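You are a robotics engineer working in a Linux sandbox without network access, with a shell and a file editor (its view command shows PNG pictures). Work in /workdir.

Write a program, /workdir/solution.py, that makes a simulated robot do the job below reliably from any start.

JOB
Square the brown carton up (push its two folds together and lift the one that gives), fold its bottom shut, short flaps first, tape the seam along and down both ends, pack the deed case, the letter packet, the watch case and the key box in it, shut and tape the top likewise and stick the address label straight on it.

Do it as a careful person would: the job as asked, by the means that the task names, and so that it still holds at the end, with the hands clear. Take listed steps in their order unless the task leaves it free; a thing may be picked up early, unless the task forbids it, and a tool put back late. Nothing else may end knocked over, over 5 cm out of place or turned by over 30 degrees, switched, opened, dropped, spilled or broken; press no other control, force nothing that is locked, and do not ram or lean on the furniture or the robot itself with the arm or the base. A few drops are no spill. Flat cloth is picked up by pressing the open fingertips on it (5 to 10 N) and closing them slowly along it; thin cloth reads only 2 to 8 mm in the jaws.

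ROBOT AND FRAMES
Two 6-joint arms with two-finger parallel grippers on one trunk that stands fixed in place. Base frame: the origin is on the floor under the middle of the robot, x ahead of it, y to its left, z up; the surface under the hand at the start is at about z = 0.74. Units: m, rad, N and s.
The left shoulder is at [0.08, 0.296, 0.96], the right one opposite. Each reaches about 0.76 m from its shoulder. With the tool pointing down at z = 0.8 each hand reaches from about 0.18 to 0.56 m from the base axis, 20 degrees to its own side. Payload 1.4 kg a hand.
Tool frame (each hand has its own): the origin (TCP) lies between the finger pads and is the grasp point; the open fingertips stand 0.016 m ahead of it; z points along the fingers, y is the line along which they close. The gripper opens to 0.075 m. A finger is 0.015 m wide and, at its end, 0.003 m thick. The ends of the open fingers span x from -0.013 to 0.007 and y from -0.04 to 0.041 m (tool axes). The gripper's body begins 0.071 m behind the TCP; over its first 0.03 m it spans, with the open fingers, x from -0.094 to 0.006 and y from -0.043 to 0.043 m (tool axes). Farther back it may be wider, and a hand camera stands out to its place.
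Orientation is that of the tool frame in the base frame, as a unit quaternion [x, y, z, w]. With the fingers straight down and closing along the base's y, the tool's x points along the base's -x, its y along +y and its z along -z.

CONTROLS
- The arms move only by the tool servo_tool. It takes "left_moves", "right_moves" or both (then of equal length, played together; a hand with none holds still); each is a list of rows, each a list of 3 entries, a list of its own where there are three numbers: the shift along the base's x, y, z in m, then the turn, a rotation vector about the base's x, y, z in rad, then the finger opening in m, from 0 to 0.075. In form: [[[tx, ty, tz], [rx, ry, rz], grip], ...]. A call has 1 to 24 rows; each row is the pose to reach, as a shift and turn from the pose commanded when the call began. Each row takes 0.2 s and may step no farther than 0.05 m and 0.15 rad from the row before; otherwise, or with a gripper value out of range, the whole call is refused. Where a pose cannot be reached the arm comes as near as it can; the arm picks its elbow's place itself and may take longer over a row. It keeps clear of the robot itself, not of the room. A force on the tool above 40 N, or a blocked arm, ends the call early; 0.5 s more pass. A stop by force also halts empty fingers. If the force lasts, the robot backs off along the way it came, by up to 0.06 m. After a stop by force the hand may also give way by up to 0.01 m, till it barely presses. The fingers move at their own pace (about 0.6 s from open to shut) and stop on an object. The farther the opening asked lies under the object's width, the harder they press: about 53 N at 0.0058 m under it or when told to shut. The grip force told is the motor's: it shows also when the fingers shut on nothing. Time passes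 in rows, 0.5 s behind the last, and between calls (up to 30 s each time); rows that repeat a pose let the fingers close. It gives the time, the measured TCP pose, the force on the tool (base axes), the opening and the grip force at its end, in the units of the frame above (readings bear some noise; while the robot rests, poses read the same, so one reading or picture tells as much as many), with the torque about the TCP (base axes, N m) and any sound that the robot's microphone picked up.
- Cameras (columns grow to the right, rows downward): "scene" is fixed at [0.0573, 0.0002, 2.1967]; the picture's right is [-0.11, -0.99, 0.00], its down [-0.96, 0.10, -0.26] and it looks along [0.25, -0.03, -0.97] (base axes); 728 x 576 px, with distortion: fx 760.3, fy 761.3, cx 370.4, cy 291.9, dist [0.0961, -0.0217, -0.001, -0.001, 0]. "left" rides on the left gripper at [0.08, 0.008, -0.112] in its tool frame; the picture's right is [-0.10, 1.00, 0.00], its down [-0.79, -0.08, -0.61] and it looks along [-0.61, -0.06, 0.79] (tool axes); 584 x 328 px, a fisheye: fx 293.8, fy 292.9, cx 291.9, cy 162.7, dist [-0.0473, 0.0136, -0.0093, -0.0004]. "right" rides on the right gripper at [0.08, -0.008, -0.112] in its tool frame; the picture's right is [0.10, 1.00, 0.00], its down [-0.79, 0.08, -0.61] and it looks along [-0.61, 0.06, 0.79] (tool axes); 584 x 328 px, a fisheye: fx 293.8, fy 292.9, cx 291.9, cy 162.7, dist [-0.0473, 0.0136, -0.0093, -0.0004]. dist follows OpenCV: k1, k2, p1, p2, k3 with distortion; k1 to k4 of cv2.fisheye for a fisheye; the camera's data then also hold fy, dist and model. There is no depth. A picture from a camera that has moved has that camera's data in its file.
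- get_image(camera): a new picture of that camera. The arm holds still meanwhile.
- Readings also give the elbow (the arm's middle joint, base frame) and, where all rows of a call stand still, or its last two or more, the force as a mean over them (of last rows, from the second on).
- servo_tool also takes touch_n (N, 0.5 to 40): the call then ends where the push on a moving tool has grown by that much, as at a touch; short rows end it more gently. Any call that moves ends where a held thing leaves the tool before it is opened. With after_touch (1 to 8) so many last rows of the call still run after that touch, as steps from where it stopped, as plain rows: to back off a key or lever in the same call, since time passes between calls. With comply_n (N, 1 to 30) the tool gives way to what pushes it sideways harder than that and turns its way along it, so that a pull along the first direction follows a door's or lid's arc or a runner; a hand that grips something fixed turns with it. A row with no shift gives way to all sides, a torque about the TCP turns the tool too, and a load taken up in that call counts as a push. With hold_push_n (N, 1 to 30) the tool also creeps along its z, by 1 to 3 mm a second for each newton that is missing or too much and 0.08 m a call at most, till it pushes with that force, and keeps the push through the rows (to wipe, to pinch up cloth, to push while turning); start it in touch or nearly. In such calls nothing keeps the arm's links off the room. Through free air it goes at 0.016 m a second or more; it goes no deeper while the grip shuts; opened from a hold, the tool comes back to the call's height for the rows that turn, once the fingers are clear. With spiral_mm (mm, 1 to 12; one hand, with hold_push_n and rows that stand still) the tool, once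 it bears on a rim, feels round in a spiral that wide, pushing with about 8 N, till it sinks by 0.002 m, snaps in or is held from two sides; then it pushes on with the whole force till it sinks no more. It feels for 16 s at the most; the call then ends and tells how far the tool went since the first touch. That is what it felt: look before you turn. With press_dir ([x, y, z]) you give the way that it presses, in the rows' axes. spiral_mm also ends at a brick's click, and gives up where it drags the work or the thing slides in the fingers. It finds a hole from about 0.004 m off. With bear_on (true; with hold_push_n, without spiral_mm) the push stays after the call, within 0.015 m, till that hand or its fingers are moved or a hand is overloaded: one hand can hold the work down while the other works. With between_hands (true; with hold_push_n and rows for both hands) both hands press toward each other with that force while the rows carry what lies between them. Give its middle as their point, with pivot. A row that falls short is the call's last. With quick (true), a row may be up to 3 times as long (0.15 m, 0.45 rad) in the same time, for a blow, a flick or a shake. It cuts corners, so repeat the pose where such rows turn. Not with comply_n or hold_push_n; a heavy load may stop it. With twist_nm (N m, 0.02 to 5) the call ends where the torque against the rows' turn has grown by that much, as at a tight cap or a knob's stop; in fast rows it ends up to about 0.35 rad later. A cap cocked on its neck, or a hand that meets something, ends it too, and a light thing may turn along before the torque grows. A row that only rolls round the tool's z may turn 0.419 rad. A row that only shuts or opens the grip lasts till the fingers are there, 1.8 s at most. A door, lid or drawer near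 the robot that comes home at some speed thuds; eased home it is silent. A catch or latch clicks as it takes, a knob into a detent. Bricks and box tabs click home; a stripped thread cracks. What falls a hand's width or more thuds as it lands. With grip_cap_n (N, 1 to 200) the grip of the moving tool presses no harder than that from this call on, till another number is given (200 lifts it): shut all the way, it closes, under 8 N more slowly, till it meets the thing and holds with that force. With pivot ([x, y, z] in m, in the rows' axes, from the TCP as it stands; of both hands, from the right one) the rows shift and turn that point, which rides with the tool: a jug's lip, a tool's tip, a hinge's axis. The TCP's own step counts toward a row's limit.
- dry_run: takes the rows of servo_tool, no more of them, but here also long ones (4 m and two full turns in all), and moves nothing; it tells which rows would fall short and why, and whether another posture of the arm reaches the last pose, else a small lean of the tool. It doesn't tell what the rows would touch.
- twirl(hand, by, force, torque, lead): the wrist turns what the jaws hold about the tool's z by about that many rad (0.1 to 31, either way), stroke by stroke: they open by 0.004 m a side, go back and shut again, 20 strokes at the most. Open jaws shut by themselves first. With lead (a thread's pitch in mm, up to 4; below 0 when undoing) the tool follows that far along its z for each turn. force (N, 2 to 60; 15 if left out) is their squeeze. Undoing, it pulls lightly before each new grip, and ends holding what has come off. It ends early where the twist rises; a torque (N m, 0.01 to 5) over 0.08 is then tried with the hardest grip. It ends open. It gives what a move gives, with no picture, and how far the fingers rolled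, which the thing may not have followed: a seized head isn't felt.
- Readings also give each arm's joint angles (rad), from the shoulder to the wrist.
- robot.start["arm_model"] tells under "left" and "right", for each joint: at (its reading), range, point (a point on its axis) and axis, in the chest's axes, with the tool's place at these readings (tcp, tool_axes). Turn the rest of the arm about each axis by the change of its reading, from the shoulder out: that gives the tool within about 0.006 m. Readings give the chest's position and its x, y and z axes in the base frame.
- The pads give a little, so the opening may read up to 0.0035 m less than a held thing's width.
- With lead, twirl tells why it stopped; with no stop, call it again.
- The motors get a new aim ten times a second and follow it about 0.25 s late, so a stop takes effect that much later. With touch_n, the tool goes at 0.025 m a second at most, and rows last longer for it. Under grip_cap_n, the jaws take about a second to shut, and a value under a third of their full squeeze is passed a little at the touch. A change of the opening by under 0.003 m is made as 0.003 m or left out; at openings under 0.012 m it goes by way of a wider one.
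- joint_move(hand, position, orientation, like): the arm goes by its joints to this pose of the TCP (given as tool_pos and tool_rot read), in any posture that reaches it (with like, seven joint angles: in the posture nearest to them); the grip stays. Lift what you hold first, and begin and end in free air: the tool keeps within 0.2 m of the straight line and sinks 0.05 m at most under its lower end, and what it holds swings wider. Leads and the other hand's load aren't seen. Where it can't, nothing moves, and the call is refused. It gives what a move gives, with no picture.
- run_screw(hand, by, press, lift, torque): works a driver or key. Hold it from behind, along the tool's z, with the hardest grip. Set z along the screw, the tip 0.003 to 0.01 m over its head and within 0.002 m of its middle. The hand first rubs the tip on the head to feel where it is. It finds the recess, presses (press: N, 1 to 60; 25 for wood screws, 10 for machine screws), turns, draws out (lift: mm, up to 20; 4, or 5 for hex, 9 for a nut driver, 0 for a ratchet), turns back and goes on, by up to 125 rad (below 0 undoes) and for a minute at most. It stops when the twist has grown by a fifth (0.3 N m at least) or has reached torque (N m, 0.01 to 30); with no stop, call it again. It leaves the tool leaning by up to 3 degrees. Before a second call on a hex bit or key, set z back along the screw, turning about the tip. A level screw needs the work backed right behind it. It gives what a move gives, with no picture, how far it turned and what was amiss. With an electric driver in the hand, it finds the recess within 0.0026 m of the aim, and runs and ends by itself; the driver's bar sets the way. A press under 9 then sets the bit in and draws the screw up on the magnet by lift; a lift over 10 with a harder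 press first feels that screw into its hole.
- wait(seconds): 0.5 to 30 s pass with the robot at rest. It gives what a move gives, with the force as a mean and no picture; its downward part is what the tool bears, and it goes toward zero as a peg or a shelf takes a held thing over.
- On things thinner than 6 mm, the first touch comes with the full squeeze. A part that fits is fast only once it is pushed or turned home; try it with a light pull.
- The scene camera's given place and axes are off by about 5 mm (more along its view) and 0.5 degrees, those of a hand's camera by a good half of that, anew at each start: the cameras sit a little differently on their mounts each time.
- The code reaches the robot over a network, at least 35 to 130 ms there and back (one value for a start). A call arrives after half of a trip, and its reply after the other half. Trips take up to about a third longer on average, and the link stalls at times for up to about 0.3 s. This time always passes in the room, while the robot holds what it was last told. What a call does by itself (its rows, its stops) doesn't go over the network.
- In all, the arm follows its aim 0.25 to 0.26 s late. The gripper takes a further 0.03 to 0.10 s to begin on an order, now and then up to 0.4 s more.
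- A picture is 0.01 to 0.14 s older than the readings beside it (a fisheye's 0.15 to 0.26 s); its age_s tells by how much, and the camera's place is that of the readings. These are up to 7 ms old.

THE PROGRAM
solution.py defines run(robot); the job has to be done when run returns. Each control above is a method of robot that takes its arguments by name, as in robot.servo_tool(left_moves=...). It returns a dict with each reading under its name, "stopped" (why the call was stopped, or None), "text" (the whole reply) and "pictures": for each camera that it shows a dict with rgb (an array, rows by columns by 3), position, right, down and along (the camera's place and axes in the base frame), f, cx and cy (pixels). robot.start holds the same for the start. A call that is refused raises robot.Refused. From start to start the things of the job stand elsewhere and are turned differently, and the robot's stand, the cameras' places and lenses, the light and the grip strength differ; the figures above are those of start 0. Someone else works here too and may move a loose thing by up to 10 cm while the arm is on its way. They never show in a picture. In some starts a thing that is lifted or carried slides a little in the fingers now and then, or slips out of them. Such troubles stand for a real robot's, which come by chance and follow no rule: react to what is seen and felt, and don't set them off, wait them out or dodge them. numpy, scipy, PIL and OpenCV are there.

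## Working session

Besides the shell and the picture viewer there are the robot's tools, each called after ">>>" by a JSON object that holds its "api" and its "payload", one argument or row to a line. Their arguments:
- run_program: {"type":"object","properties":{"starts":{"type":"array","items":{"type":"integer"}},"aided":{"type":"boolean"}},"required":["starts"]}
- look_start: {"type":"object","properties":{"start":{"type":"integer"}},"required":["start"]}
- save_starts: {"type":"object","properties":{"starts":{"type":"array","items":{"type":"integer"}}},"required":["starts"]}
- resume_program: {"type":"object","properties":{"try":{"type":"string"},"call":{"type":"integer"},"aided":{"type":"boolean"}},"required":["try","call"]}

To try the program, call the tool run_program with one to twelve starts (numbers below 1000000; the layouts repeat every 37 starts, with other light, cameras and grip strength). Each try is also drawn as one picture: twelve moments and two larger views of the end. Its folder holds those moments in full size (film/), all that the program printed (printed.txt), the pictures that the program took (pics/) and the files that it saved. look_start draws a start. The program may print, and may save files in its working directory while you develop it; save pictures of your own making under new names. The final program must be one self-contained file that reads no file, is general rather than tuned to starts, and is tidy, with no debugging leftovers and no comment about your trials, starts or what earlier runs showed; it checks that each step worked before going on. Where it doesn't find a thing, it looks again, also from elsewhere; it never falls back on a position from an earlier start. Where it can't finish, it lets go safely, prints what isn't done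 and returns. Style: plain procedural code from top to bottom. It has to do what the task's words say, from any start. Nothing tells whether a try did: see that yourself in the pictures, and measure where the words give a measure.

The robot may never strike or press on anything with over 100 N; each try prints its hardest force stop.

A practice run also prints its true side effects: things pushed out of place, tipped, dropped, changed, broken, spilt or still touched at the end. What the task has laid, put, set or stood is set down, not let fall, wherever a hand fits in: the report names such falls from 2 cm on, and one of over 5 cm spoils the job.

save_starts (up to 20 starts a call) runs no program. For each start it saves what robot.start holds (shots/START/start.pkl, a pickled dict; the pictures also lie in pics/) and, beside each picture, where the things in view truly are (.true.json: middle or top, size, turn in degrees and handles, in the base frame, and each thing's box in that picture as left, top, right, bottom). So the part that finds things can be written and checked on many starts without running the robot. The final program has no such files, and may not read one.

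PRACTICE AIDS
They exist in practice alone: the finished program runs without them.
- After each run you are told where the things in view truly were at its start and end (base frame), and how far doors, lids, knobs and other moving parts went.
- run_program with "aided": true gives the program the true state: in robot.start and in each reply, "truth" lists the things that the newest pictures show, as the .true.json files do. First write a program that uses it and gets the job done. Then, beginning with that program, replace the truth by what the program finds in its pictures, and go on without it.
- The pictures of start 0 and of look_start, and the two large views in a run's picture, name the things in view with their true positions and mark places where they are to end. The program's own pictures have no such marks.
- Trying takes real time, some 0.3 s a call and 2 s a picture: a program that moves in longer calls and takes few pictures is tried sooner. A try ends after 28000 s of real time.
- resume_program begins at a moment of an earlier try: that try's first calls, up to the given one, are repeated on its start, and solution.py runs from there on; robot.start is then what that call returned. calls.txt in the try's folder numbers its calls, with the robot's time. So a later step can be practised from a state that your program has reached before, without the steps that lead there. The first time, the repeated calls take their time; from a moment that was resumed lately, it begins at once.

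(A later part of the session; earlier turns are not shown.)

```bash
cd /workdir && wc -l dev/src/*.py && cat dev/src/a_core.py dev/src/b_route.py
```

```text
  306 dev/src/a_core.py
  108 dev/src/b_route.py
  208 dev/src/c_see.py
  328 dev/src/d_things.py
  194 dev/src/e_carton.py
  144 dev/src/f_flaps.py
  182 dev/src/g_tape.py
  173 dev/src/h_goods.py
   91 dev/src/i_label.py
  115 dev/src/j_run.py
 1849 total
"""Squares up the brown carton, tapes its bottom, packs it, tapes its top and labels it."""
import itertools
import re

import cv2
import numpy as np
from scipy.optimize import least_squares
from scipy.spatial.transform import Rotation

HANDS = ("left", "right")
SIDE = {"left": 1, "right": -1}
X, Y, Z = np.eye(3)
DOWN = np.diag([-1.0, 1.0, -1.0])
TABLE = 0.74
OPEN = 0.075
TIP = np.array([-0.003, 0.0, 0.016])

JOINT_LOW = np.array([-2.583, -1.536, 0.35, -1.536, 0.035, -2.059])
JOINT_HIGH = np.array([3.019, 2.059, 3.054, 1.536, 3.107, 2.059])
STIFFNESS = np.array([290.0, 290.0, 290.0, 12.0, 13.5, 10.0])
MOUNTING_PLATE = (np.array([0.05, 0.0, 0.861]), np.eye(3), np.array([0.121, 0.425, 0.031]))

STATE = {}
ARM = {}
THINGS = {}


class Trouble(Exception):
    """A step did not work."""


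class Slip(Trouble):
    """A thing has left the fingers."""


# ---------------------------------------------------------------- geometry

def unit(v):
    v = np.asarray(v, float)
    return v / np.linalg.norm(v, axis=-1, keepdims=True)


def rot(vector):
    return cv2.Rodrigues(np.asarray(vector, float))[0]


def rotvec(matrix):
    return Rotation.from_matrix(matrix).as_rotvec()


def yawed(angle):
    return rot([0, 0, angle])


def wrap(angle, period=2 * np.pi):
    return (angle + period / 2) % period - period / 2


def axes_from(z, x):
    """Axes with this z, and with x as near to the given one as may be."""
    z = unit(z)
    x = unit(x - z * np.dot(x, z))
    return np.column_stack([x, np.cross(z, x), z])


def apart(one, other):
    """How much two spots (x, y, turn) differ, in metres."""
    return np.linalg.norm((one - other) * [1, 1, 0.15])


def box_corners(half):
    return np.array([[i, j, k] for i in (-1, 1) for j in (-1, 1) for k in (-1, 1)]) * half


def box_gap(centres, radii, box):
    """How far some balls stay from a box (middle, axes, half sizes)."""
    out = np.abs((centres - box[0]) @ box[1]) - box[2]
    return (np.linalg.norm(np.maximum(out, 0), axis=1) + np.minimum(out.max(1), 0) - radii).min()


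# ---------------------------------------------------------------- the arms' build

def chain(hand, q):
    """Tool position, tool axes, and a point on and the axis of each joint."""
    s = SIDE[hand]
    axes = np.array([[0, 0, -s], Y, Y, Y, [-s, 0, 0], Y], float)
    links = np.array([[0.06, 0.3 * s, 0.92], [0.02, 0, 0.04], [0, 0, 0.264], [-0.06, 0, 0.245], [0, 0, 0.074],
                      [0, 0, 0]])
    place, turn, points = np.zeros(3), np.eye(3), np.zeros((6, 3))
    for i in range(6):
        place = points[i] = place + turn @ links[i]
        turn = turn @ rot(axes[i] * q[i])
        axes[i] = turn @ axes[i]
    return place + turn @ [0.044, -0.1663 * s, 0], turn @ [[1, 0, 0], [0, 0, -s], [0, s, 0]], points, axes


def joints_for(hand, pose):
    """The joint angles that give a tool pose; None where it is too far off."""
    s = SIDE[hand]
    wrist = pose[0] - pose[1] @ [0.044, 0, 0.1663] - [0.06, 0.3 * s, 0.96]
    swing = np.arctan2(wrist[1], wrist[0])
    local = yawed(-swing) @ pose[1]
    pitch = np.arctan2(local[0, 2], local[2, 2]) % (2 * np.pi)
    out = np.hypot(wrist[0], wrist[1]) - 0.02 - 0.074 * np.sin(pitch)
    up = wrist[2] - 0.074 * np.cos(pitch)
    upper, lower = 0.264, np.hypot(0.06, 0.245)
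    cosine = (out ** 2 + up ** 2 - upper ** 2 - lower ** 2) / (2 * upper * lower)
    if abs(cosine) > 1:
        return None
    bend = np.arccos(cosine)
    shoulder = np.arctan2(out, up) - np.arctan2(lower * np.sin(bend), upper + lower * cosine)
    elbow = bend + np.arctan2(0.06, 0.245)
    return np.array([-s * swing, shoulder, elbow, wrap(pitch - shoulder - elbow),
                     np.arccos(np.clip(-s * local[1, 2], -1, 1)), np.arctan2(-s * local[1, 0], local[1, 1])])


def reach_margin(hand, pose):
    """How many radians the joints stay from their ends."""
    q = joints_for(hand, pose)
    return -1.0 if q is None else min((q - JOINT_LOW).min(), (JOINT_HIGH - q).min())


def hand_balls(opening):
    """Balls (x, y, z, radius) round fingers, gripper and camera; the first six are the fingers' ends."""
    half = opening / 2
    finger = [(-0.003, half + 0.002, 0.009, 0.007), (-0.008, half + 0.004, -0.008, 0.012),
              (-0.018, half + 0.006, -0.028, 0.018), (-0.012, half + 0.01, -0.055, 0.018),
              (-0.044, half + 0.01, -0.052, 0.02), (-0.076, half + 0.01, -0.058, 0.018),
              (-0.012, 0.025, -0.086, 0.022), (-0.044, 0.025, -0.086, 0.022), (-0.076, 0.025, -0.086, 0.022)]
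    balls = [(x, s * y, z, r) for x, y, z, r in finger for s in (-1, 1)]
    balls += [(-0.044, 0, z, 0.034) for z in (-0.115, -0.14, -0.166)]
    return np.array(balls + [(0.04, 0, -0.115, 0.018), (0.085, 0, -0.122, 0.03)])


def arm_balls(hand, pose, opening):
    """Centres and radii of balls round the hand, what it holds, the wrist and the arm."""
    balls = np.vstack([hand_balls(opening), ARM[hand]["held balls"]])
    centres, radii = pose[0] + balls[:, :3] @ pose[1].T, balls[:, 3]
    q = joints_for(hand, pose)
    if q is None:
        return centres, radii
    _, _, points, axes = chain(hand, q)
    motor = points[4] + np.outer([0.03, 0.068], axes[4] * SIDE[hand])
    links = [np.linspace(points[1], points[2], 5)[1:4], np.linspace(points[2], points[3], 6)]
    return np.vstack([centres, motor, *links]), np.r_[radii, 0.04, 0.04, [0.045] * 3, 0.05, [0.04] * 4, 0.045]


def arms_gap(one, other):
    return (np.linalg.norm(one[0][:, None] - other[0], axis=2) - one[1][:, None] - other[1]).min()


def joint_torques(hand, q, loads):
    """What outer forces (point in the tool's frame, force) do at the joints."""
    place, turn, points, axes = chain(hand, q)
    return sum(((axes * np.cross(place + turn @ at - points, force)).sum(1) for at, force in loads), np.zeros(6))


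# ---------------------------------------------------------------- moving
# A pose is (position, axes) or (position, axes, push): where the tool truly is to be, and with
# what force it is to bear on the work there. The soft joints are commanded beyond it to match.

def read_joints(hand):
    return np.array(STATE["reply"][hand + "_joint angles"])[[0, 1, 3, 4, 5, 6]]


def read_pose(hand):
    reply = STATE["reply"]
    return np.array(reply[hand + "_tool_pos"], float), Rotation.from_quat(reply[hand + "_tool_rot"]).as_matrix()


def true_pose(hand):
    place, turn, _, _ = chain(hand, read_joints(hand) + ARM[hand]["offset"])
    return place + ARM[hand]["shift"], turn


def opening_of(hand):
    return STATE["reply"][hand + "_gripper_width"]


def begin(robot):
    STATE.update({"robot": robot, "reply": robot.start, "table": {}, "table edges": np.array([[0.15, -0.85], [1.1, 0.85]])})
    THINGS.clear()
    for hand in HANDS:
        ARM[hand] = {"sent": read_pose(hand), "aim": read_pose(hand), "opening": min(OPEN, opening_of(hand)),
                     "offset": np.zeros(6), "shift": np.zeros(3), "mount": np.zeros(6)}
        carry_nothing(hand)


def carry_nothing(hand):
    ARM[hand].update({"good": None, "weight": [], "point": TIP, "held balls": np.zeros((0, 4))})


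def command_for(hand, pose):
    arm = ARM[hand]
    q = joints_for(hand, (pose[0] - arm["shift"], pose[1]))
    if q is None:
        raise Trouble("a place is out of the %s arm's reach" % hand)
    loads = arm["weight"] + [(arm["point"], -np.asarray(push, float)) for push in pose[2:]]
    q = q - arm["offset"] - joint_torques(hand, q, loads) / STIFFNESS
    return chain(hand, np.clip(q, JOINT_LOW + 0.01, JOINT_HIGH - 0.01))[:2]


def between(a, b, count):
    """Poses in even steps from a (left out) to b."""
    turn = rotvec(b[1] @ a[1].T)
    pushes = [np.asarray(pose[2], float) if len(pose) > 2 else np.zeros(3) for pose in (a, b)]
    return [(a[0] + (b[0] - a[0]) * t, rot(turn * t) @ a[1], pushes[0] + (pushes[1] - pushes[0]) * t)
            for t in np.arange(1, count + 1) / count]


def steps_between(a, b, step, turn):
    return max(1, int(np.ceil(max(np.linalg.norm(b[0] - a[0]) / step, np.linalg.norm(rotvec(b[1] @ a[1].T)) / turn))))


def play(paths, jaws=(), **options):
    """Runs lists of poses, one list a hand, side by side, while the jaws named go evenly to new openings.
    Tells whether they ran to their end or were ended by a touch."""
    rows, last = {hand: [] for hand in paths}, {hand: ARM[hand]["sent"] for hand in paths}
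    for i in range(max(map(len, paths.values()))):
        ahead = {hand: command_for(hand, path[min(i, len(path) - 1)]) for hand, path in paths.items()}
        count = max(steps_between(last[hand], ahead[hand], 0.048, 0.147) for hand in paths)
        for hand in paths:
            rows[hand] += between(last[hand], ahead[hand], count)
        last = ahead
    total = max(map(len, rows.values()))
    openings = {hand: np.linspace(ARM[hand]["opening"], dict(jaws).get(hand, ARM[hand]["opening"]), total + 1)[1:]
                for hand in paths}
    for part in np.array_split(np.arange(total), -(-total // 24)):
        moves = {}
        for hand in paths:
            place, turn = ARM[hand]["sent"]
            moves[hand + "_moves"] = [[(rows[hand][i][0] - place).tolist(), rotvec(rows[hand][i][1] @ turn.T).tolist(),
                                       float(openings[hand][i])] for i in part]
            ARM[hand]["opening"] = openings[hand][part[-1]]
        reply = STATE["reply"] = STATE["robot"].servo_tool(**moves, **options)
        STATE["tape heard"] = STATE.get("tape heard") or "heard: rip" in reply["text"]
        if reply["stopped"]:
            for hand in paths:
                way = [ARM[hand]["sent"]] + [rows[hand][i] for i in part]
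                ARM[hand].update(sent=pose_at_stop(hand, way), aim=true_pose(hand))
            if "row's line" in reply["stopped"]:
                return False
            raise (Slip if "left the tool" in reply["stopped"] else Trouble)(reply["stopped"])
        short = [hand for hand in paths if re.search(r"%s hand out of reach.*\b%d\b[ :]" % (hand, len(part)), reply["text"])]
        for hand in paths:
            ARM[hand]["sent"] = read_pose(hand) if hand in short else rows[hand][part[-1]][:2]
            ARM[hand]["aim"] = true_pose(hand)
        if short:
            raise Trouble("the %s arm fell short" % short[0])
    for hand, path in paths.items():
        ARM[hand]["aim"] = path[-1]
    return True


def motor_torques(hand):
    """What the joints bear beyond the arm's own weight."""
    place, _, points, axes = chain(hand, read_joints(hand))
    force, torque = (np.array(STATE["reply"][hand + name]) for name in ("_force", "_ft_torque"))
    return (axes * (np.cross(place - points, force) + torque)).sum(1)


def pose_at_stop(hand, way):
    """The pose that stays commanded when a call has ended early."""
    if "row's line" not in STATE["reply"]["stopped"]:
        return read_pose(hand)
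    poses = [pose[:2] for a, b in zip(way, way[1:]) for pose in between(a, b, 20)]
    return min(poses, key=lambda pose: np.linalg.norm(pose[0] - read_pose(hand)[0]))


def lines(ways, step, turn):
    paths, last = {hand: [] for hand in ways}, {hand: ARM[hand]["aim"] for hand in ways}
    for i in range(max(map(len, ways.values()))):
        ahead = {hand: way[min(i, len(way) - 1)] for hand, way in ways.items()}
        count = max(steps_between(last[hand], ahead[hand], step, turn) for hand in ways)
        for hand in ways:
            paths[hand] += between(last[hand], ahead[hand], count)
        last = ahead
    return paths


def move(ways, step=0.03, turn=0.12, **options):
    """Goes in straight lines through the given poses, the hands in step."""
    return play(lines(ways, step, turn), **options)


def together(poses):
    return {hand: [both[hand] for both in poses] for hand in poses[0]}


def shifted(pose, by, push=(0, 0, 0)):
    return pose[0] + by, pose[1], np.asarray(push, float)


def tip_pose(point, axes, push=(0, 0, 0)):
    """The tool pose that has the fingertips at a point."""
    return point - axes @ TIP, axes, np.asarray(push, float)


def set_opening(hands, opening, **options):
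    for hand in hands:
        ARM[hand]["opening"] = opening
    return play({hand: [ARM[hand]["aim"]] for hand in hands}, **options)


def pause(seconds=0.5):
    STATE["reply"] = STATE["robot"].wait(seconds=seconds)


# ---------------------------------------------------------------- finding a free way

def other_hand(hand):
    return HANDS[1 - HANDS.index(hand)]


def gaps(hand, pose, beside=None, ignore=(), opening=None):
    """How far the arm stays from the table, the robot, the other arm (its balls) and each known thing."""
    centres, radii = balls = arm_balls(hand, pose, ARM[hand]["opening"] if opening is None else opening)
    found = [(centres[:, 2] - radii).min() - TABLE, box_gap(centres, radii, MOUNTING_PLATE) - 0.005]
    found += [box_gap(centres, radii, box) for name, thing in THINGS.items() if name not in ignore
              for box in thing["boxes"]]
    return np.array(found + ([arms_gap(balls, beside) - 0.01] if beside else []))


def room(hand, poses, opening, ignore=("carton",)):
    """How freely the arm takes some poses: the least of its gaps and of its joints' margins."""
    least = min(0.12 * reach_margin(hand, pose) for pose in poses)
    if least < 0.005:
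        return least - 0.1
    for pose in poses:
        found = gaps(hand, pose, None, ignore, opening)
        least = min(least, found[1:].min(), 3 * found[0] + 0.025)
    return least


def balls_now(hand):
    return arm_balls(hand, ARM[hand]["aim"], ARM[hand]["opening"])


def swing(hand, a, b, pace):
    """Poses along which the joints go evenly from one set of angles to another."""
    coarse = [chain(hand, q)[:2] for q in np.linspace(a, b, 7)]
    count = sum(steps_between(p, r, 0.004 * pace, 0.0135 * pace) for p, r in zip(coarse, coarse[1:]))
    return [chain(hand, q)[:2] for q in np.linspace(a, b, count // 10 + 2)[1:]]


def route(hand, goal, beside, pace):
    """A way that keeps clear of everything, through up to two halts; None if there is none."""
    start = ARM[hand]["aim"]
    first, last = joints_for(hand, start), joints_for(hand, goal)
    if last is None or arms_gap(arm_balls(hand, goal, ARM[hand]["opening"]), beside) < 0.005:
        return None
    needed = np.minimum(np.minimum(gaps(hand, start, beside), gaps(hand, goal, beside)) - 0.003, 0.022)
    random = np.random.default_rng(0)
    ways = [[]]
    for spread in np.linspace(0.15, 0.9, 150):
        shares = np.sort(random.uniform(0, 1, random.integers(1, 3)))
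        halts = [first + (last - first) * t + random.normal(0, spread, 6) * [0.6, 0.6, 0.6, 1, 1, 1] - [0, 0.2, 0.1, 0, 0, 0]
                 for t in shares]
        ways.append([np.clip(q, JOINT_LOW + 0.15, JOINT_HIGH - 0.15) for q in halts])
    ways = sorted(([first, *halts, last] for halts in ways), key=lambda w: np.linalg.norm(np.diff(w, axis=0), axis=1).sum())
    for way in ways:
        path = [pose for a, b in zip(way, way[1:]) for pose in swing(hand, a, b, pace)]
        if all((gaps(hand, pose, beside) >= needed).all() and reach_margin(hand, pose) > -0.02 for pose in path):
            return path
    return None


def travel(goals, pace=1.0):
    """Takes hands through free air to poses: at once where that is safe, else one after the other."""
    for order in (list(goals), list(goals)[::-1]):
        balls, paths = {hand: balls_now(hand) for hand in HANDS}, {}
        for hand in order:
            paths[hand] = route(hand, goals[hand], balls[other_hand(hand)], pace)
            balls[hand] = arm_balls(hand, goals[hand], ARM[hand]["opening"])
        if all(paths.values()):
            break
    else:
        raise Trouble("there is no free way for the arm")
    at_once = len(paths) == 2 and all(
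        arms_gap(*(arm_balls(hand, path[min(i, len(path) - 1)], OPEN) for hand, path in paths.items())) > 0.03
        for i in range(max(map(len, paths.values()))))
    for group in [paths] if at_once else [{hand: path} for hand, path in paths.items()]:
        play(group)


def park_pose(hand):
    return chain(hand, [-1.2, -0.25, 1.9, 1.2, 1.57, 0])[:2]


def park(hands=HANDS):
    travel({hand: park_pose(hand) for hand in hands})


def withdraw(hands):
    """Takes empty hands off the work, back along their fingers."""
    for hand in hands:
        if len(ARM[hand]["held balls"]) and opening_of(hand) > 0.012:
            continue
        carry_nothing(hand)
        pose = ARM[hand]["aim"] = true_pose(hand)
        set_opening([hand], min(OPEN, opening_of(hand) + 0.02), grip_cap_n=200)
        ends = [shifted(pose, length * unit(0.5 * Z - pose[1] @ Z)) for length in (0.1, 0.06, 0.03)]
        for end in [end for end in ends if reach_margin(hand, end) > 0 and gaps(hand, end)[1] > 0][:1]:
            move({hand: [end]}, 0.015)


def persist(step, *arguments, free=HANDS, tries=4):
    """Runs a step, and after a trouble runs it again from its beginning."""
    for _ in range(tries - 1):
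        try:
            return step(*arguments)
        except Trouble:
            withdraw(free)
    return step(*arguments)
```

```bash
cd /workdir && cat dev/src/c_see.py dev/src/d_things.py
```

```text
# ---------------------------------------------------------------- pictures
# Colours are (log red/green, log blue/green, log green), each less the table top's.

COLOURS = {
    "table": lambda r, b, v: (np.hypot(r, b) < 0.08) & (v > -1.1),
    "card": lambda r, b, v: (r > 0.24) & (r < 0.62) & (b < -0.15) & (b > -0.52) & (b < 0.25 - r),
    "tape": lambda r, b, v: (r > 0.36) & (r < 0.95) & (b < -0.52),
    "red": lambda r, b, v: (r > 0.72) & (b < -0.06) & (b > -0.35),
    "wine": lambda r, b, v: (r > 0.6) & (b > -0.06) & (b < 0.11),
    "pink": lambda r, b, v: (r > 0.36) & (b > 0.06) & (b > 0.3 * r - 0.07) & (b < 0.7 * r) & (v > -0.6),
    "blue": lambda r, b, v: (b > 0.28) & (r < 0.25) & (r > -0.15) & (v < -0.2),
    "green": lambda r, b, v: (r < -0.04) & (b < -0.1) & (r + b < -0.2),
    "white": lambda r, b, v: (r > 0.13) & (r < 0.36) & (abs(b) < 0.14) & (v > 0.15),
    "dark": lambda r, b, v: (r > 0.1) & (r < 0.3) & (b > -0.05) & (b < 0.2) & (v < -0.25),
}


def pixel_rays(picture):
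    """The direction of every pixel in the camera's axes."""
    rows, columns = np.indices(picture["rgb"].shape[:2])
    x, y = (columns - picture["cx"]) / picture["f"], (rows - picture["cy"]) / picture["fy"]
    k = picture["dist"]
    if picture["model"] == "fisheye":
        angle = radius = np.hypot(x, y) + 1e-9
        for _ in range(10):
            angle = radius / np.polyval([*k[3::-1], 1], angle ** 2)
        return np.dstack([np.sin(angle) * x / radius, np.sin(angle) * y / radius, np.cos(angle)])
    a, b = x, y
    for _ in range(10):
        r2 = a * a + b * b
        scale = np.polyval([k[4], k[1], k[0], 1], r2)
        a, b = ((x - 2 * k[2] * a * b - k[3] * (r2 + 2 * a * a)) / scale,
                (y - k[2] * (r2 + 2 * b * b) - 2 * k[3] * a * b) / scale)
    return unit(np.dstack([a, b, np.ones_like(a)]))


def camera_pose(view, errors=None):
    """Where a picture was truly taken from, given the errors of the arm and of the camera's mount."""
    place, axes = view["given"]
    if view["camera"] == "scene":
        mount = STATE.get("scene mount", np.zeros(6)) if errors is None else errors
        return place + mount[:3], rot(mount[3:]) @ axes
    arm = ARM[view["camera"]]
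    offset, shift, mount = (arm["offset"], arm["shift"], arm["mount"]) if errors is None else np.split(errors, [6, 9])
    read, true = view["tool"], chain(view["camera"], view["joints"] + offset)
    return (true[0] + shift + true[1] @ (read[1].T @ (place - read[0]) + mount[:3]),
            true[1] @ rot(mount[3:]) @ read[1].T @ axes)


def on_level(view, rays, height):
    """Where rays meet a level plane; far away if they don't."""
    place, axes = camera_pose(view)
    rays = rays @ axes.T
    return place + rays * ((height - place[2]) / np.minimum(rays[..., 2:], -1e-3))


def view_of(camera, picture):
    if ("rays", camera) not in STATE:
        STATE["rays", camera] = pixel_rays(picture)
    view = {"camera": camera, "rays": STATE["rays", camera], "f": picture["f"],
            "given": (np.array(picture["position"], float),
                      np.column_stack([picture[name] for name in ("right", "down", "along")]))}
    if camera in HANDS:
        view.update(joints=read_joints(camera), tool=chain(camera, read_joints(camera))[:2])
    logs = np.log(cv2.GaussianBlur(picture["rgb"].astype(np.float32), (0, 0), 0.7) + 6)
    colour = np.dstack([logs[..., 0] - logs[..., 1], logs[..., 2] - logs[..., 1], logs[..., 1]])
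    ground = on_level(view, view["rays"][::3, ::3], TABLE)
    sample = colour[::3, ::3][(abs(ground[..., 0] - 0.5) < 0.2) & (abs(ground[..., 1]) < 0.65)]
    sample = sample[sample[:, 2] > 3.8]
    known = STATE["table"].get(camera)
    if known is None:
        known = np.median(sample[abs(sample[:, 0] - np.percentile(sample[:, 0], 10)) < 0.05], axis=0)
    sample = sample[np.hypot(*(sample[:, :2] - known[:2]).T) < 0.06]
    if len(sample) > 400:
        known = np.r_[np.median(sample[:, :2], axis=0), np.percentile(sample[:, 2], 65)]
    STATE["table"][camera] = known
    view["colour"] = colour - known.astype(np.float32)
    return view


def look(camera):
    return view_of(camera, STATE["robot"].get_image(camera=camera)["pictures"][camera])


def mask_of(view, *names):
    return np.any([COLOURS[name](*view["colour"].transpose(2, 0, 1)) for name in names], axis=0)


def grown(mask, pixels):
    kernel = cv2.getStructuringElement(cv2.MORPH_ELLIPSE, (2 * abs(pixels) + 1,) * 2)
    return (cv2.dilate if pixels > 0 else cv2.erode)(mask.astype(np.uint8), kernel) > 0


def share_of(view, colour, middle, axes, half):
    """How much of the bare or covered card in a rectangle has a colour."""
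    place, turn = camera_pose(view)
    eye, rays = (place - middle) @ axes, view["rays"] @ (turn.T @ axes)
    length = -eye[2] / (rays[..., 2:] + 1e-9)
    inside = (abs(eye[:2] + rays[..., :2] * length) < half).all(-1) & (length[..., 0] > 0)
    return mask_of(view, colour)[inside].sum() / max(mask_of(view, colour, "card")[inside].sum(), 0.3 * inside.sum(), 1)


def within_table(points):
    """How far points lie inside the table's edges."""
    low, high = STATE["table edges"]
    return np.minimum(points[..., :2] - low, high - points[..., :2]).min(-1)


def blobs(view, mask, height, join=2):
    """The patches of a mask that lie over the table, largest first: (area, points at that height, mask)."""
    ground = on_level(view, view["rays"], height)
    mask = mask & (within_table(ground) > -0.01)
    area = abs(np.cross(np.gradient(ground, axis=0), np.gradient(ground, axis=1))[..., 2])
    count, labels = cv2.connectedComponents(grown(mask, join).astype(np.uint8))
    areas = np.bincount(labels[mask], area[mask], count)
    patches = [(areas[i], mask & (labels == i)) for i in np.argsort(-areas)[:6] if i and areas[i] > 5e-5]
    return [(size, ground[patch], patch) for size, patch in patches]


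def outline(view, inside, outside=None, level=0.13, measure=None):
    """Rays along the border between two masks, placed between the pixels by the colour's change."""
    outside = mask_of(view, "table") if outside is None else outside
    measure = (np.hypot(view["colour"][..., 0], view["colour"][..., 1]) if measure is None else measure) - level
    border = grown(inside, 3) & grown(outside, 3)
    found = []
    for down, right in ((1, 0), (0, 1)):
        height, width = border.shape[0] - down, border.shape[1] - right
        a, b = measure[:height, :width], measure[down:, right:]
        at = border[:height, :width] & border[down:, right:] & (a * b < 0)
        share = (a[at] / (a[at] - b[at]))[:, None]
        found.append(view["rays"][:height, :width][at] * (1 - share) + view["rays"][down:, right:][at] * share)
    found = unit(np.vstack(found))
    return found[::len(found) // 500 + 1]


def rim_edges(rays, corners):
    """For each ray, the two corners (in camera axes) of the nearest edge of a convex body's outline."""
    first, second = np.nonzero(~np.eye(len(corners), dtype=bool))
    normals = unit(np.cross(corners[first], corners[second]) + 1e-15)
    rim = np.flatnonzero((normals @ corners.T).max(1) < 1e-9)
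    nearest = rim[(rays @ normals[rim].T).argmax(1)]
    return first[nearest], second[nearest]


def fit_outlines(outlines, model, start, spread, tolerances=(16, 8, 4, 2, 1.2, 1.2)):
    """Adjusts numbers till convex bodies match outlines (view, rays). model(numbers) gives for each outline
    the camera's pose and the body's corners. Returns the numbers, each outline's misses in pixels
    and how unsure each number is."""
    def seen(numbers):
        return [(corners - pose[0]) @ pose[1] for pose, corners in model(numbers)]

    def misses(numbers, edges):
        return [view["f"] * (rays * unit(np.cross(corners[i], corners[j]))).sum(1)
                for (view, rays), corners, (i, j) in zip(outlines, seen(numbers), edges)]

    numbers, spread = np.array(start, float), np.asarray(spread, float)
    for tolerance in np.repeat(tolerances, 2):
        edges = [rim_edges(rays, corners) for (_, rays), corners in zip(outlines, seen(numbers))]
        miss = np.concatenate(misses(numbers, edges))
        slopes = np.column_stack([(np.concatenate(misses(numbers + 1e-5 * e, edges)) - miss) * 1e5
                                  for e in np.eye(len(numbers))])
        weighted = slopes.T * (0.1 / (tolerance ** 2 + miss ** 2) / (1 + (miss / tolerance / 2) ** 2))
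        doubt = np.linalg.inv(weighted @ slopes + np.diag(spread ** -2))
        numbers = numbers - doubt @ (weighted @ miss + (numbers - start) / spread ** 2)
    edges = [rim_edges(rays, corners) for (_, rays), corners in zip(outlines, seen(numbers))]
    return numbers, misses(numbers, edges), np.sqrt(doubt.diagonal())


def placed(corners, spot):
    """A body's corners when it stands on the table at a spot (x, y, turn)."""
    return corners @ yawed(spot[2]).T + [spot[0], spot[1], TABLE]


def fit_on_table(outlines, bodies, starts, spread=(0.05, 0.05, 0.6)):
    """The best spot of a thing, one body an outline, and the share of the outlines that it explains."""
    cameras = [camera_pose(view) for view, _ in outlines]
    fits = [fit_outlines(outlines, lambda spot: [(c, placed(b, spot)) for c, b in zip(cameras, bodies)], start, spread)
            for start in starts]
    return max(((spot, (abs(np.concatenate(miss)) < 1.5).mean()) for spot, miss, _ in fits), key=lambda fit: fit[1])


def viewing_pose(hand, eyes, target, twist=0.0, raised=0.2):
    """A free pose with the hand's camera at one of the eyes and the target clear of the fingers, or None."""
    s = SIDE[hand]
    mount = axes_from([-0.61, -0.06 * s, 0.79], np.array([-0.1 * s, 1, 0]))
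    beside = balls_now(other_hand(hand))
    for eye in np.array(eyes, float):
        choices = []
        for roll in np.arange(0, 2 * np.pi, 0.15):
            axes = axes_from(target - eye, unit([0.3, 0.5, 0.1])) @ yawed(roll) @ rot([-raised, 0, 0]) @ mount.T
            pose = (eye - axes @ [0.08, 0.008 * s, -0.112], axes)
            if reach_margin(hand, pose) > 0.12:
                choices.append((abs(joints_for(hand, pose)[5] - twist), roll, pose))
        for _, _, pose in sorted(choices):
            if gaps(hand, pose, beside, opening=OPEN).min() > 0.025:
                return pose
    return None


def look_from(hand, eyes, target, **options):
    pose = viewing_pose(hand, eyes, np.asarray(target, float), **options)
    if pose is None:
        return None
    travel({hand: pose})
    pause()
    return look(hand)


# ---------------------------------------------------------------- the things on the table

def both_ends(points):
    return np.array([(s * x, y, z) for s in (-1, 1) for x, y, z in points])


def lying(angle):
    """The corners of the carton that lies on its front wall, its end walls risen by an angle.
    x runs along the tube from that wall's middle, y toward the left fold."""
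    over, up, card = 0.16 * np.cos(angle), 0.16 * np.sin(angle), 0.004 * np.sin(angle)
    return both_ends([(0.13, 0.118 + card, 0.0003), (0.13, 0.118 + card, 0.0069), (0.13, 0.12 + card - over, 0.0071 + up),
                      (0.13, -0.117 - card - over, 0.0071 + up), (0.13, -0.117 - card - over, 0.0005 + up),
                      (0.13, -0.12 - card, 0.0003)])


# The flat carton's flaps differ in length, so each side also has a finer shape of its own.
FLAT = lying(0.035)
FLAT_LEFT = both_ends([(0.1306, 0.1184, 0.0003), (0.1306, 0.1184, 0.0033), (0.1264, 0.1184, 0.0069),
                       (0.1306, -0.3, 0.0003), (0.1306, -0.3, 0.0033), (0.1264, -0.3, 0.0222)])
FLAT_RIGHT = both_ends([(0.1306, -0.2772, 0.0127), (0.1306, -0.2772, 0.0095), (0.1264, -0.2772, 0.0061),
                        (0.1306, 0.2, 0.0127), (0.1306, 0.2, 0.0095), (0.1264, 0.2, -0.0114)])
GOODS = {"deed case": ((0.16, 0.036, 0.036), "wine"), "letter packet": ((0.112, 0.054, 0.024), "pink"),
         "watch case": ((0.075, 0.052, 0.032), "blue"), "key box": ((0.07, 0.045, 0.026), "green")}
FEEDER = np.array([0.12, 0.118, 0.075])


def standing(size):
    return box_corners(np.array(size) / 2) + [0, 0, size[2] / 2]


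LABEL = np.array([0.114, 0.076])
ROLL = np.array([(0.033 + 0.055 * np.cos(a), 0.007 + 0.055 * np.sin(a), z) for a in np.arange(20) * np.pi / 10 for z in (0.008, 0.057)])
HANDLE = standing([0.128, 0.022, 0.03]) + [-0.088, -0.017, 0.014]


def box_round(body, spot):
    return placed((body.max(0) + body.min(0)) / 2, spot), yawed(spot[2]), np.ptp(body, axis=0) / 2


def note(name, spot, *bodies):
    """Remembers where a thing stands, and the boxes round its bodies that the arms keep off."""
    THINGS[name] = {"spot": np.array(spot, float), "body": bodies[0], "boxes": [box_round(body, spot) for body in bodies]}


def spot_of(name):
    return THINGS[name]["spot"].copy()


def rectangle_round(points):
    """Middle, direction of the long side, length and width of the least rectangle round points."""
    (x, y), (a, b), degrees = cv2.minAreaRect((points[:, :2] * 1000).astype(np.float32))
    return np.array([x / 1000, y / 1000, wrap(np.radians(degrees + (a < b) * 90), np.pi)]), max(a, b) / 1000, min(a, b) / 1000


def flat_outline(view):
    patches = blobs(view, grown(mask_of(view, "card"), -1), TABLE + 0.01, join=4)
    if not patches or patches[0][0] < 0.01:
        return None, np.zeros((0, 3))
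    return patches[0][1], outline(view, grown(patches[0][2], 1), level=0.2)


def find_lying_carton(view):
    """Notes the carton that is not yet squared, and tells by what angle its end walls have risen."""
    points, rays = flat_outline(view)
    if len(rays) < 80:
        raise Trouble("the carton is not to be found")
    (x, y, turn), _, _ = rectangle_round(points)
    starts = [[*(yawed(t) @ [0, 0.08, 0] + [x, y, 0])[:2], t] for t in (wrap(turn + np.pi / 2, np.pi), 0.0)]
    fits = {angle: fit_on_table([(view, rays)], [lying(angle)], starts) for angle in (0.035, 0.2, 0.35, 0.5, 0.65)}
    angle = max(fits, key=lambda angle: fits[angle][1] + 0.1 * (angle < 0.1))
    if fits[angle][1] < 0.45:
        raise Trouble("the carton is not to be made out")
    note("carton", fits[angle][0], lying(angle))
    return angle


def tube(height, angle=np.pi / 2):
    """The corners of the upright carton whose end walls stand at an angle to its long walls."""
    return standing([0.166, 0.246, height]) @ [[np.sin(angle), -np.cos(angle), 0], Y, Z]


def near(view, rays, point, radius):
    """Which rays pass within a radius of a point."""
    place, axes = camera_pose(view)
    way = (point - place) @ axes
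    return (np.linalg.norm(np.cross(rays, way), axis=-1) < radius) & (rays @ way > 0)


def find_carton(body, cameras=("scene",), views=(), angles=()):
    """Fits the squared carton to new pictures and notes it. With angles, body is a function of the
    walls' angle, and the one that fits is returned."""
    spot, shape = THINGS["carton"]["spot"], body if angles else lambda angle: body
    middle = placed(shape(np.pi / 2).mean(0), spot)
    outlines, starts = [], [spot]
    for view in [*views, *map(look, cameras)]:
        card = grown(grown(mask_of(view, "card"), -2), 2) & near(view, view["rays"], middle, 0.29)
        rays = outline(view, card, level=0.2)
        if len(rays) > 30:
            outlines.append((view, rays))
            if view["camera"] == "scene":
                starts.append(spot + (np.median(on_level(view, view["rays"][card], middle[2]), axis=0) - middle))
    if not outlines:
        return None
    poses = [camera_pose(view) for view, _ in outlines]
    fits = [fit_outlines(outlines, lambda n: [(pose, placed(shape(n[3]), n)) for pose in poses], [*start, angle],
                         [0.02, 0.02, 0.2, 0.2]) for start in starts for angle in angles or [np.pi / 2]]
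    shares = [(abs(np.concatenate(fit[1])) < 2).mean() for fit in fits]
    numbers, _, doubt = fits[np.round(shares, 1).argmax()]
    STATE["fit"] = max(shares), doubt, [len(rays) for _, rays in outlines]
    if max(shares) < 0.5 or (doubt[:3] > [0.003, 0.003, 0.03]).any():
        return None
    note("carton", numbers[:3], shape(numbers[3]))
    return numbers[3]


def locate_carton(body, angles=(), free=HANDS):
    """Finds the squared carton; if need be with the free hands out of the way, or through their cameras."""
    found = find_carton(body, angles=angles)
    if found is None:
        park(free)
        found = find_carton(body, angles=angles)
    if found is None:
        middle = placed(0.08 * Z, THINGS["carton"]["spot"])
        views = [look_from(hand, [(x, 0.3 * SIDE[hand], 1.1) for x in (0.3, 0.25, 0.35)], middle) for hand in free]
        found = find_carton(body, views=[view for view in views if view], angles=angles)
    if found is None:
        raise Trouble("the carton is not to be seen as it should stand")
    return found


def expect_carton():
    """Makes sure that the carton has not been moved while the hands came to it."""
    before = THINGS["carton"]
    find_carton(before["body"])
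    if apart(spot_of("carton"), before["spot"]) > 0.018:
        raise Trouble("the carton has been moved")
    THINGS["carton"] = before


def top_of(height):
    """The middle and the axes of the upright carton at a height."""
    spot = THINGS["carton"]["spot"]
    return placed(height * Z, spot), yawed(wrap(spot[2], np.pi))


def good_outline(view, name):
    """The outline of one of the goods in a view, with a first guess at its spot; None if it does not show."""
    size, colour = GOODS[name]
    own = mask_of(view, colour)
    for _, points, patch in blobs(view, own & grown(grown(own, -1), 3), TABLE + size[2], join=3 if view["camera"] == "scene" else 6):
        spot, length, width = rectangle_round(points)
        if 0.55 * size[0] < length < size[0] + 0.05 and 0.6 * size[1] < width < size[1] + 0.05:
            if colour == "pink":
                patch = ~grown(mask_of(view, "table"), 2) & near(view, view["rays"], points.mean(0), 0.065)
            return (view, outline(view, grown(patch, 1), level=0.1 if colour == "pink" else 0.14)), spot
    return None


def find_good(name, views):
    found = [seen for seen in (good_outline(view, name) for view in views) if seen and len(seen[0][1]) > 30]
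    if not found:
        return False
    body = standing(GOODS[name][0])
    starts = [spot + [0, 0, turn] for _, spot in found[:1] for turn in (0, 0.8, 1.57, -0.8)]
    spot, share = fit_on_table([seen for seen, _ in found], [body] * len(found), starts, (0.02, 0.02, 0.6))
    STATE["fit"] = share
    if share > 0.6:
        note(name, spot, body)
    return share > 0.6


def note_gun(spot):
    note("gun", spot, ROLL, HANDLE, standing([0.07, 0.05, 0.06]) + [0.12, -0.037, 0])


def gun_outlines(view):
    """The outlines of the tape gun's roll and handle in a view, with a first guess at its spot."""
    red, tape = mask_of(view, "red"), mask_of(view, "tape")
    patches = blobs(view, grown(red, -1), TABLE + 0.055, join=1)
    ringed = [tape[grown(patch, 7) & ~grown(patch, 4)].mean() > 0.4 for _, _, patch in patches]
    for (_, hub, _), (_, grip, patch) in itertools.product(*([p for p, r in zip(patches, ringed) if r == kind] for kind in (True, False))):
        hub, grip = hub.mean(0), grip.mean(0)
        if 0.08 < np.linalg.norm(hub - grip) < 0.17:
            turn = np.arctan2(hub[1] - grip[1], hub[0] - grip[0]) - 0.195
            spot = np.r_[(hub - yawed(turn) @ ROLL.mean(0))[:2], turn]
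            roll = grown(tape, -1) & near(view, view["rays"], placed(ROLL.mean(0), spot), 0.07)
            return [(view, outline(view, grown(mask, 1), level=0.3)) for mask in (roll, patch)], spot
    return None


def find_gun(views):
    found = [seen for seen in map(gun_outlines, views) if seen and min(len(rays) for _, rays in seen[0]) > 15]
    if not found:
        return False
    spot, share = fit_on_table([one for both, _ in found for one in both], [ROLL, HANDLE] * len(found), [found[0][1]], (0.02, 0.02, 0.2))
    STATE["fit"] = share
    if share > 0.5:
        note_gun(spot)
    return share > 0.5


def label_outline(view):
    pale = (view["colour"][..., 2] > 0.15) & (view["colour"][..., 0] > 0.1) & (abs(view["colour"][..., 1]) < 0.17)
    dark = mask_of(view, "dark")
    for _, points, patch in blobs(view, pale & grown(grown(pale, -1), 2), TABLE + FEEDER[2], join=2):
        spot, length, width = rectangle_round(points)
        whole = cv2.fillConvexPoly(np.zeros(patch.shape, np.uint8), cv2.convexHull(cv2.findNonZero(patch.astype(np.uint8))), 1) > 0
        if abs(length - 0.114) < 0.02 and abs(width - 0.076) < 0.015 and dark[grown(whole, 5) & ~grown(whole, 2)].mean() > 0.25:
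            light = np.where(grown(whole, -1), 9, np.exp(view["colour"][..., 2]))
            level = (np.percentile(np.exp(view["colour"][patch, 2]), 75) + np.where(grown(dark, 3), np.median(light[dark]), 1)) / 2
            return (view, outline(view, whole, ~whole, level, np.minimum(light, 2 * level))), spot
    return None


def find_label(views):
    found = [seen for seen in map(label_outline, views) if seen]
    if not found:
        return False
    body = standing([*LABEL, 0.0002]) + FEEDER * Z
    spot, share = fit_on_table([seen for seen, _ in found], [body] * len(found), [found[0][1]], (0.02, 0.02, 0.2))
    STATE["fit"] = share
    if share > 0.6:
        note("feeder", spot, standing(FEEDER) + 0.026 * X, body)
    return share > 0.6


def find(name, views):
    return find_good(name, views) if name in GOODS else {"gun": find_gun, "feeder": find_label}[name](views)


def locate(name, free=HANDS):
    """Looks for a thing from above, then with the free hands out of the way, then through their cameras."""
    if find(name, [look("scene")]):
        return
    park(free)
    if find(name, [look("scene")]):
        return
    for hand in free:
        for x, y in ((0.4, 0.5), (0.65, 0.4), (0.65, 0.15), (0.35, 0.25)):
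            target = np.array([x, y * SIDE[hand], TABLE])
            view = look_from(hand, [(back * x, target[1], 1.05) for back in (0.8, 0.65, 0.5)], target)
            if view and find(name, [view]):
                return
        park([hand])
    raise Trouble("the %s is not to be found" % name)


def expect(hand, name):
    """Has a close look at a thing, notes it anew and makes sure that it has not been moved."""
    pause()
    before = spot_of(name)
    if not find(name, [look(hand)]) and not find(name, [look("scene")]):
        raise Trouble("the %s is gone" % name)
    spot = THINGS[name]["spot"]
    spot[2] = before[2] + wrap(spot[2] - before[2], 2 * np.pi if name == "gun" else np.pi)
    if apart(spot, before) > 0.025:
        raise Trouble("the %s has been moved" % name)


def find_table(view):
    ground = on_level(view, view["rays"][grown(mask_of(view, "table"), -3)], TABLE)
    STATE["table edges"] = np.percentile(ground[within_table(ground) > 0, :2], [0.2, 99.8], axis=0) + [[-0.008], [0.008]]


def find_poster(view):
    behind = on_level(view, view["rays"], TABLE)[..., 0] > 0.5
    for area, points, _ in blobs(view, grown(mask_of(view, "white"), -1) & behind, TABLE, join=1)[:1]:
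        if area > 0.03:
            (x, right), (_, left) = np.percentile(points[:, :2], [0.5, 99.5], axis=0)
            note("poster", [x + 0.1, (left + right) / 2, 0], standing([0.21, left - right, 0.08]), standing([0.1, left - right, 0.25]))


def calibrate():
    """Learns the errors of the joints' readings and of the cameras' mounts from views of the flat carton."""
    park()
    find_lying_carton(look("scene"))
    views = []
    for hand in HANDS:
        s = SIDE[hand]
        for eye, twist in (((0.3, 0.3, 1.05), 0), ((0.45, 0.25, 1.0), 1.2), ((0.5, 0.08, 1.0), 1.5), ((0.36, 0.02, 1.0), 0),
                           ((0.24, 0.05, 0.98), -1.3), ((0.3, 0.2, 1.12), -1.3), ((0.22, 0.25, 0.98), 0)):
            middle = placed(np.array([0, -0.08, 0]), THINGS["carton"]["spot"])
            eye = np.array(eye) * [1, s, 1]
            views.append(look_from(hand, [eye, eye + 0.04 * Z, eye + [-0.04, 0.04 * s, 0.04]], middle, twist=twist * s))
        park([hand])
    views.append(look("scene"))
    outlines = [(view, flat_outline(view)[1]) for view in views if view]
    outlines = [(view, rays) for view, rays in outlines if len(rays) > 50]
    bodies = [FLAT] * len(outlines)
    parts = {"scene": slice(3, 9), "left": slice(9, 24), "right": slice(24, 39)}
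    arm_spread = [0.011, 0.009, 0.009, 0.02, 0.03, 0.011] + [0.002] * 3 + [0.003] * 3 + [0.004] * 3
    spread = [0.05, 0.05, 0.1] + [0.005] * 3 + [0.007] * 3 + arm_spread * 2
    start = np.r_[THINGS["carton"]["spot"], np.zeros(36)]

    def model(numbers):
        return [(camera_pose(view, numbers[parts[view["camera"]]]), placed(body, numbers))
                for (view, _), body in zip(outlines, bodies)]

    numbers = fit_outlines(outlines, model, start, spread)[0]
    sides = []
    for view, rays in outlines:
        place, axes = camera_pose(view, numbers[parts[view["camera"]]])
        ways = rays @ axes.T
        ground = place + ways * (TABLE + 0.006 - place[2]) / np.minimum(ways[:, 2:], -1e-3)
        x, y, _ = ((ground - placed(np.zeros(3), numbers)) @ yawed(numbers[2])).T
        sides += [((view, rays[side & (abs(x) > 0.06)]), body) for side, body in ((y > -0.03, FLAT_LEFT), (y < -0.13, FLAT_RIGHT))]
    outlines, bodies = zip(*[side for side in sides if len(side[0][1]) > 5])
    numbers, misses, _ = fit_outlines(outlines, model, start, spread)
    good = [view["camera"] for (view, _), miss in zip(outlines, misses) if (abs(miss) < 1.5).mean() > 0.7]
    if min(good.count(hand) for hand in HANDS) < 9:
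        raise Trouble("the views of the carton do not agree")
    STATE["scene mount"] = numbers[parts["scene"]]
    for hand in HANDS:
        ARM[hand].update(zip(("offset", "shift", "mount"), np.split(numbers[parts[hand]], [6, 9])))
        ARM[hand]["aim"] = true_pose(hand)
    note("carton", numbers[:3], FLAT)


def survey():
    park()
    view = look("scene")
    find_table(view)
    find_poster(view)
    find_lying_carton(view)
    for name in [name for name in (*GOODS, "gun", "feeder") if not find(name, [view])]:
        locate(name)
```

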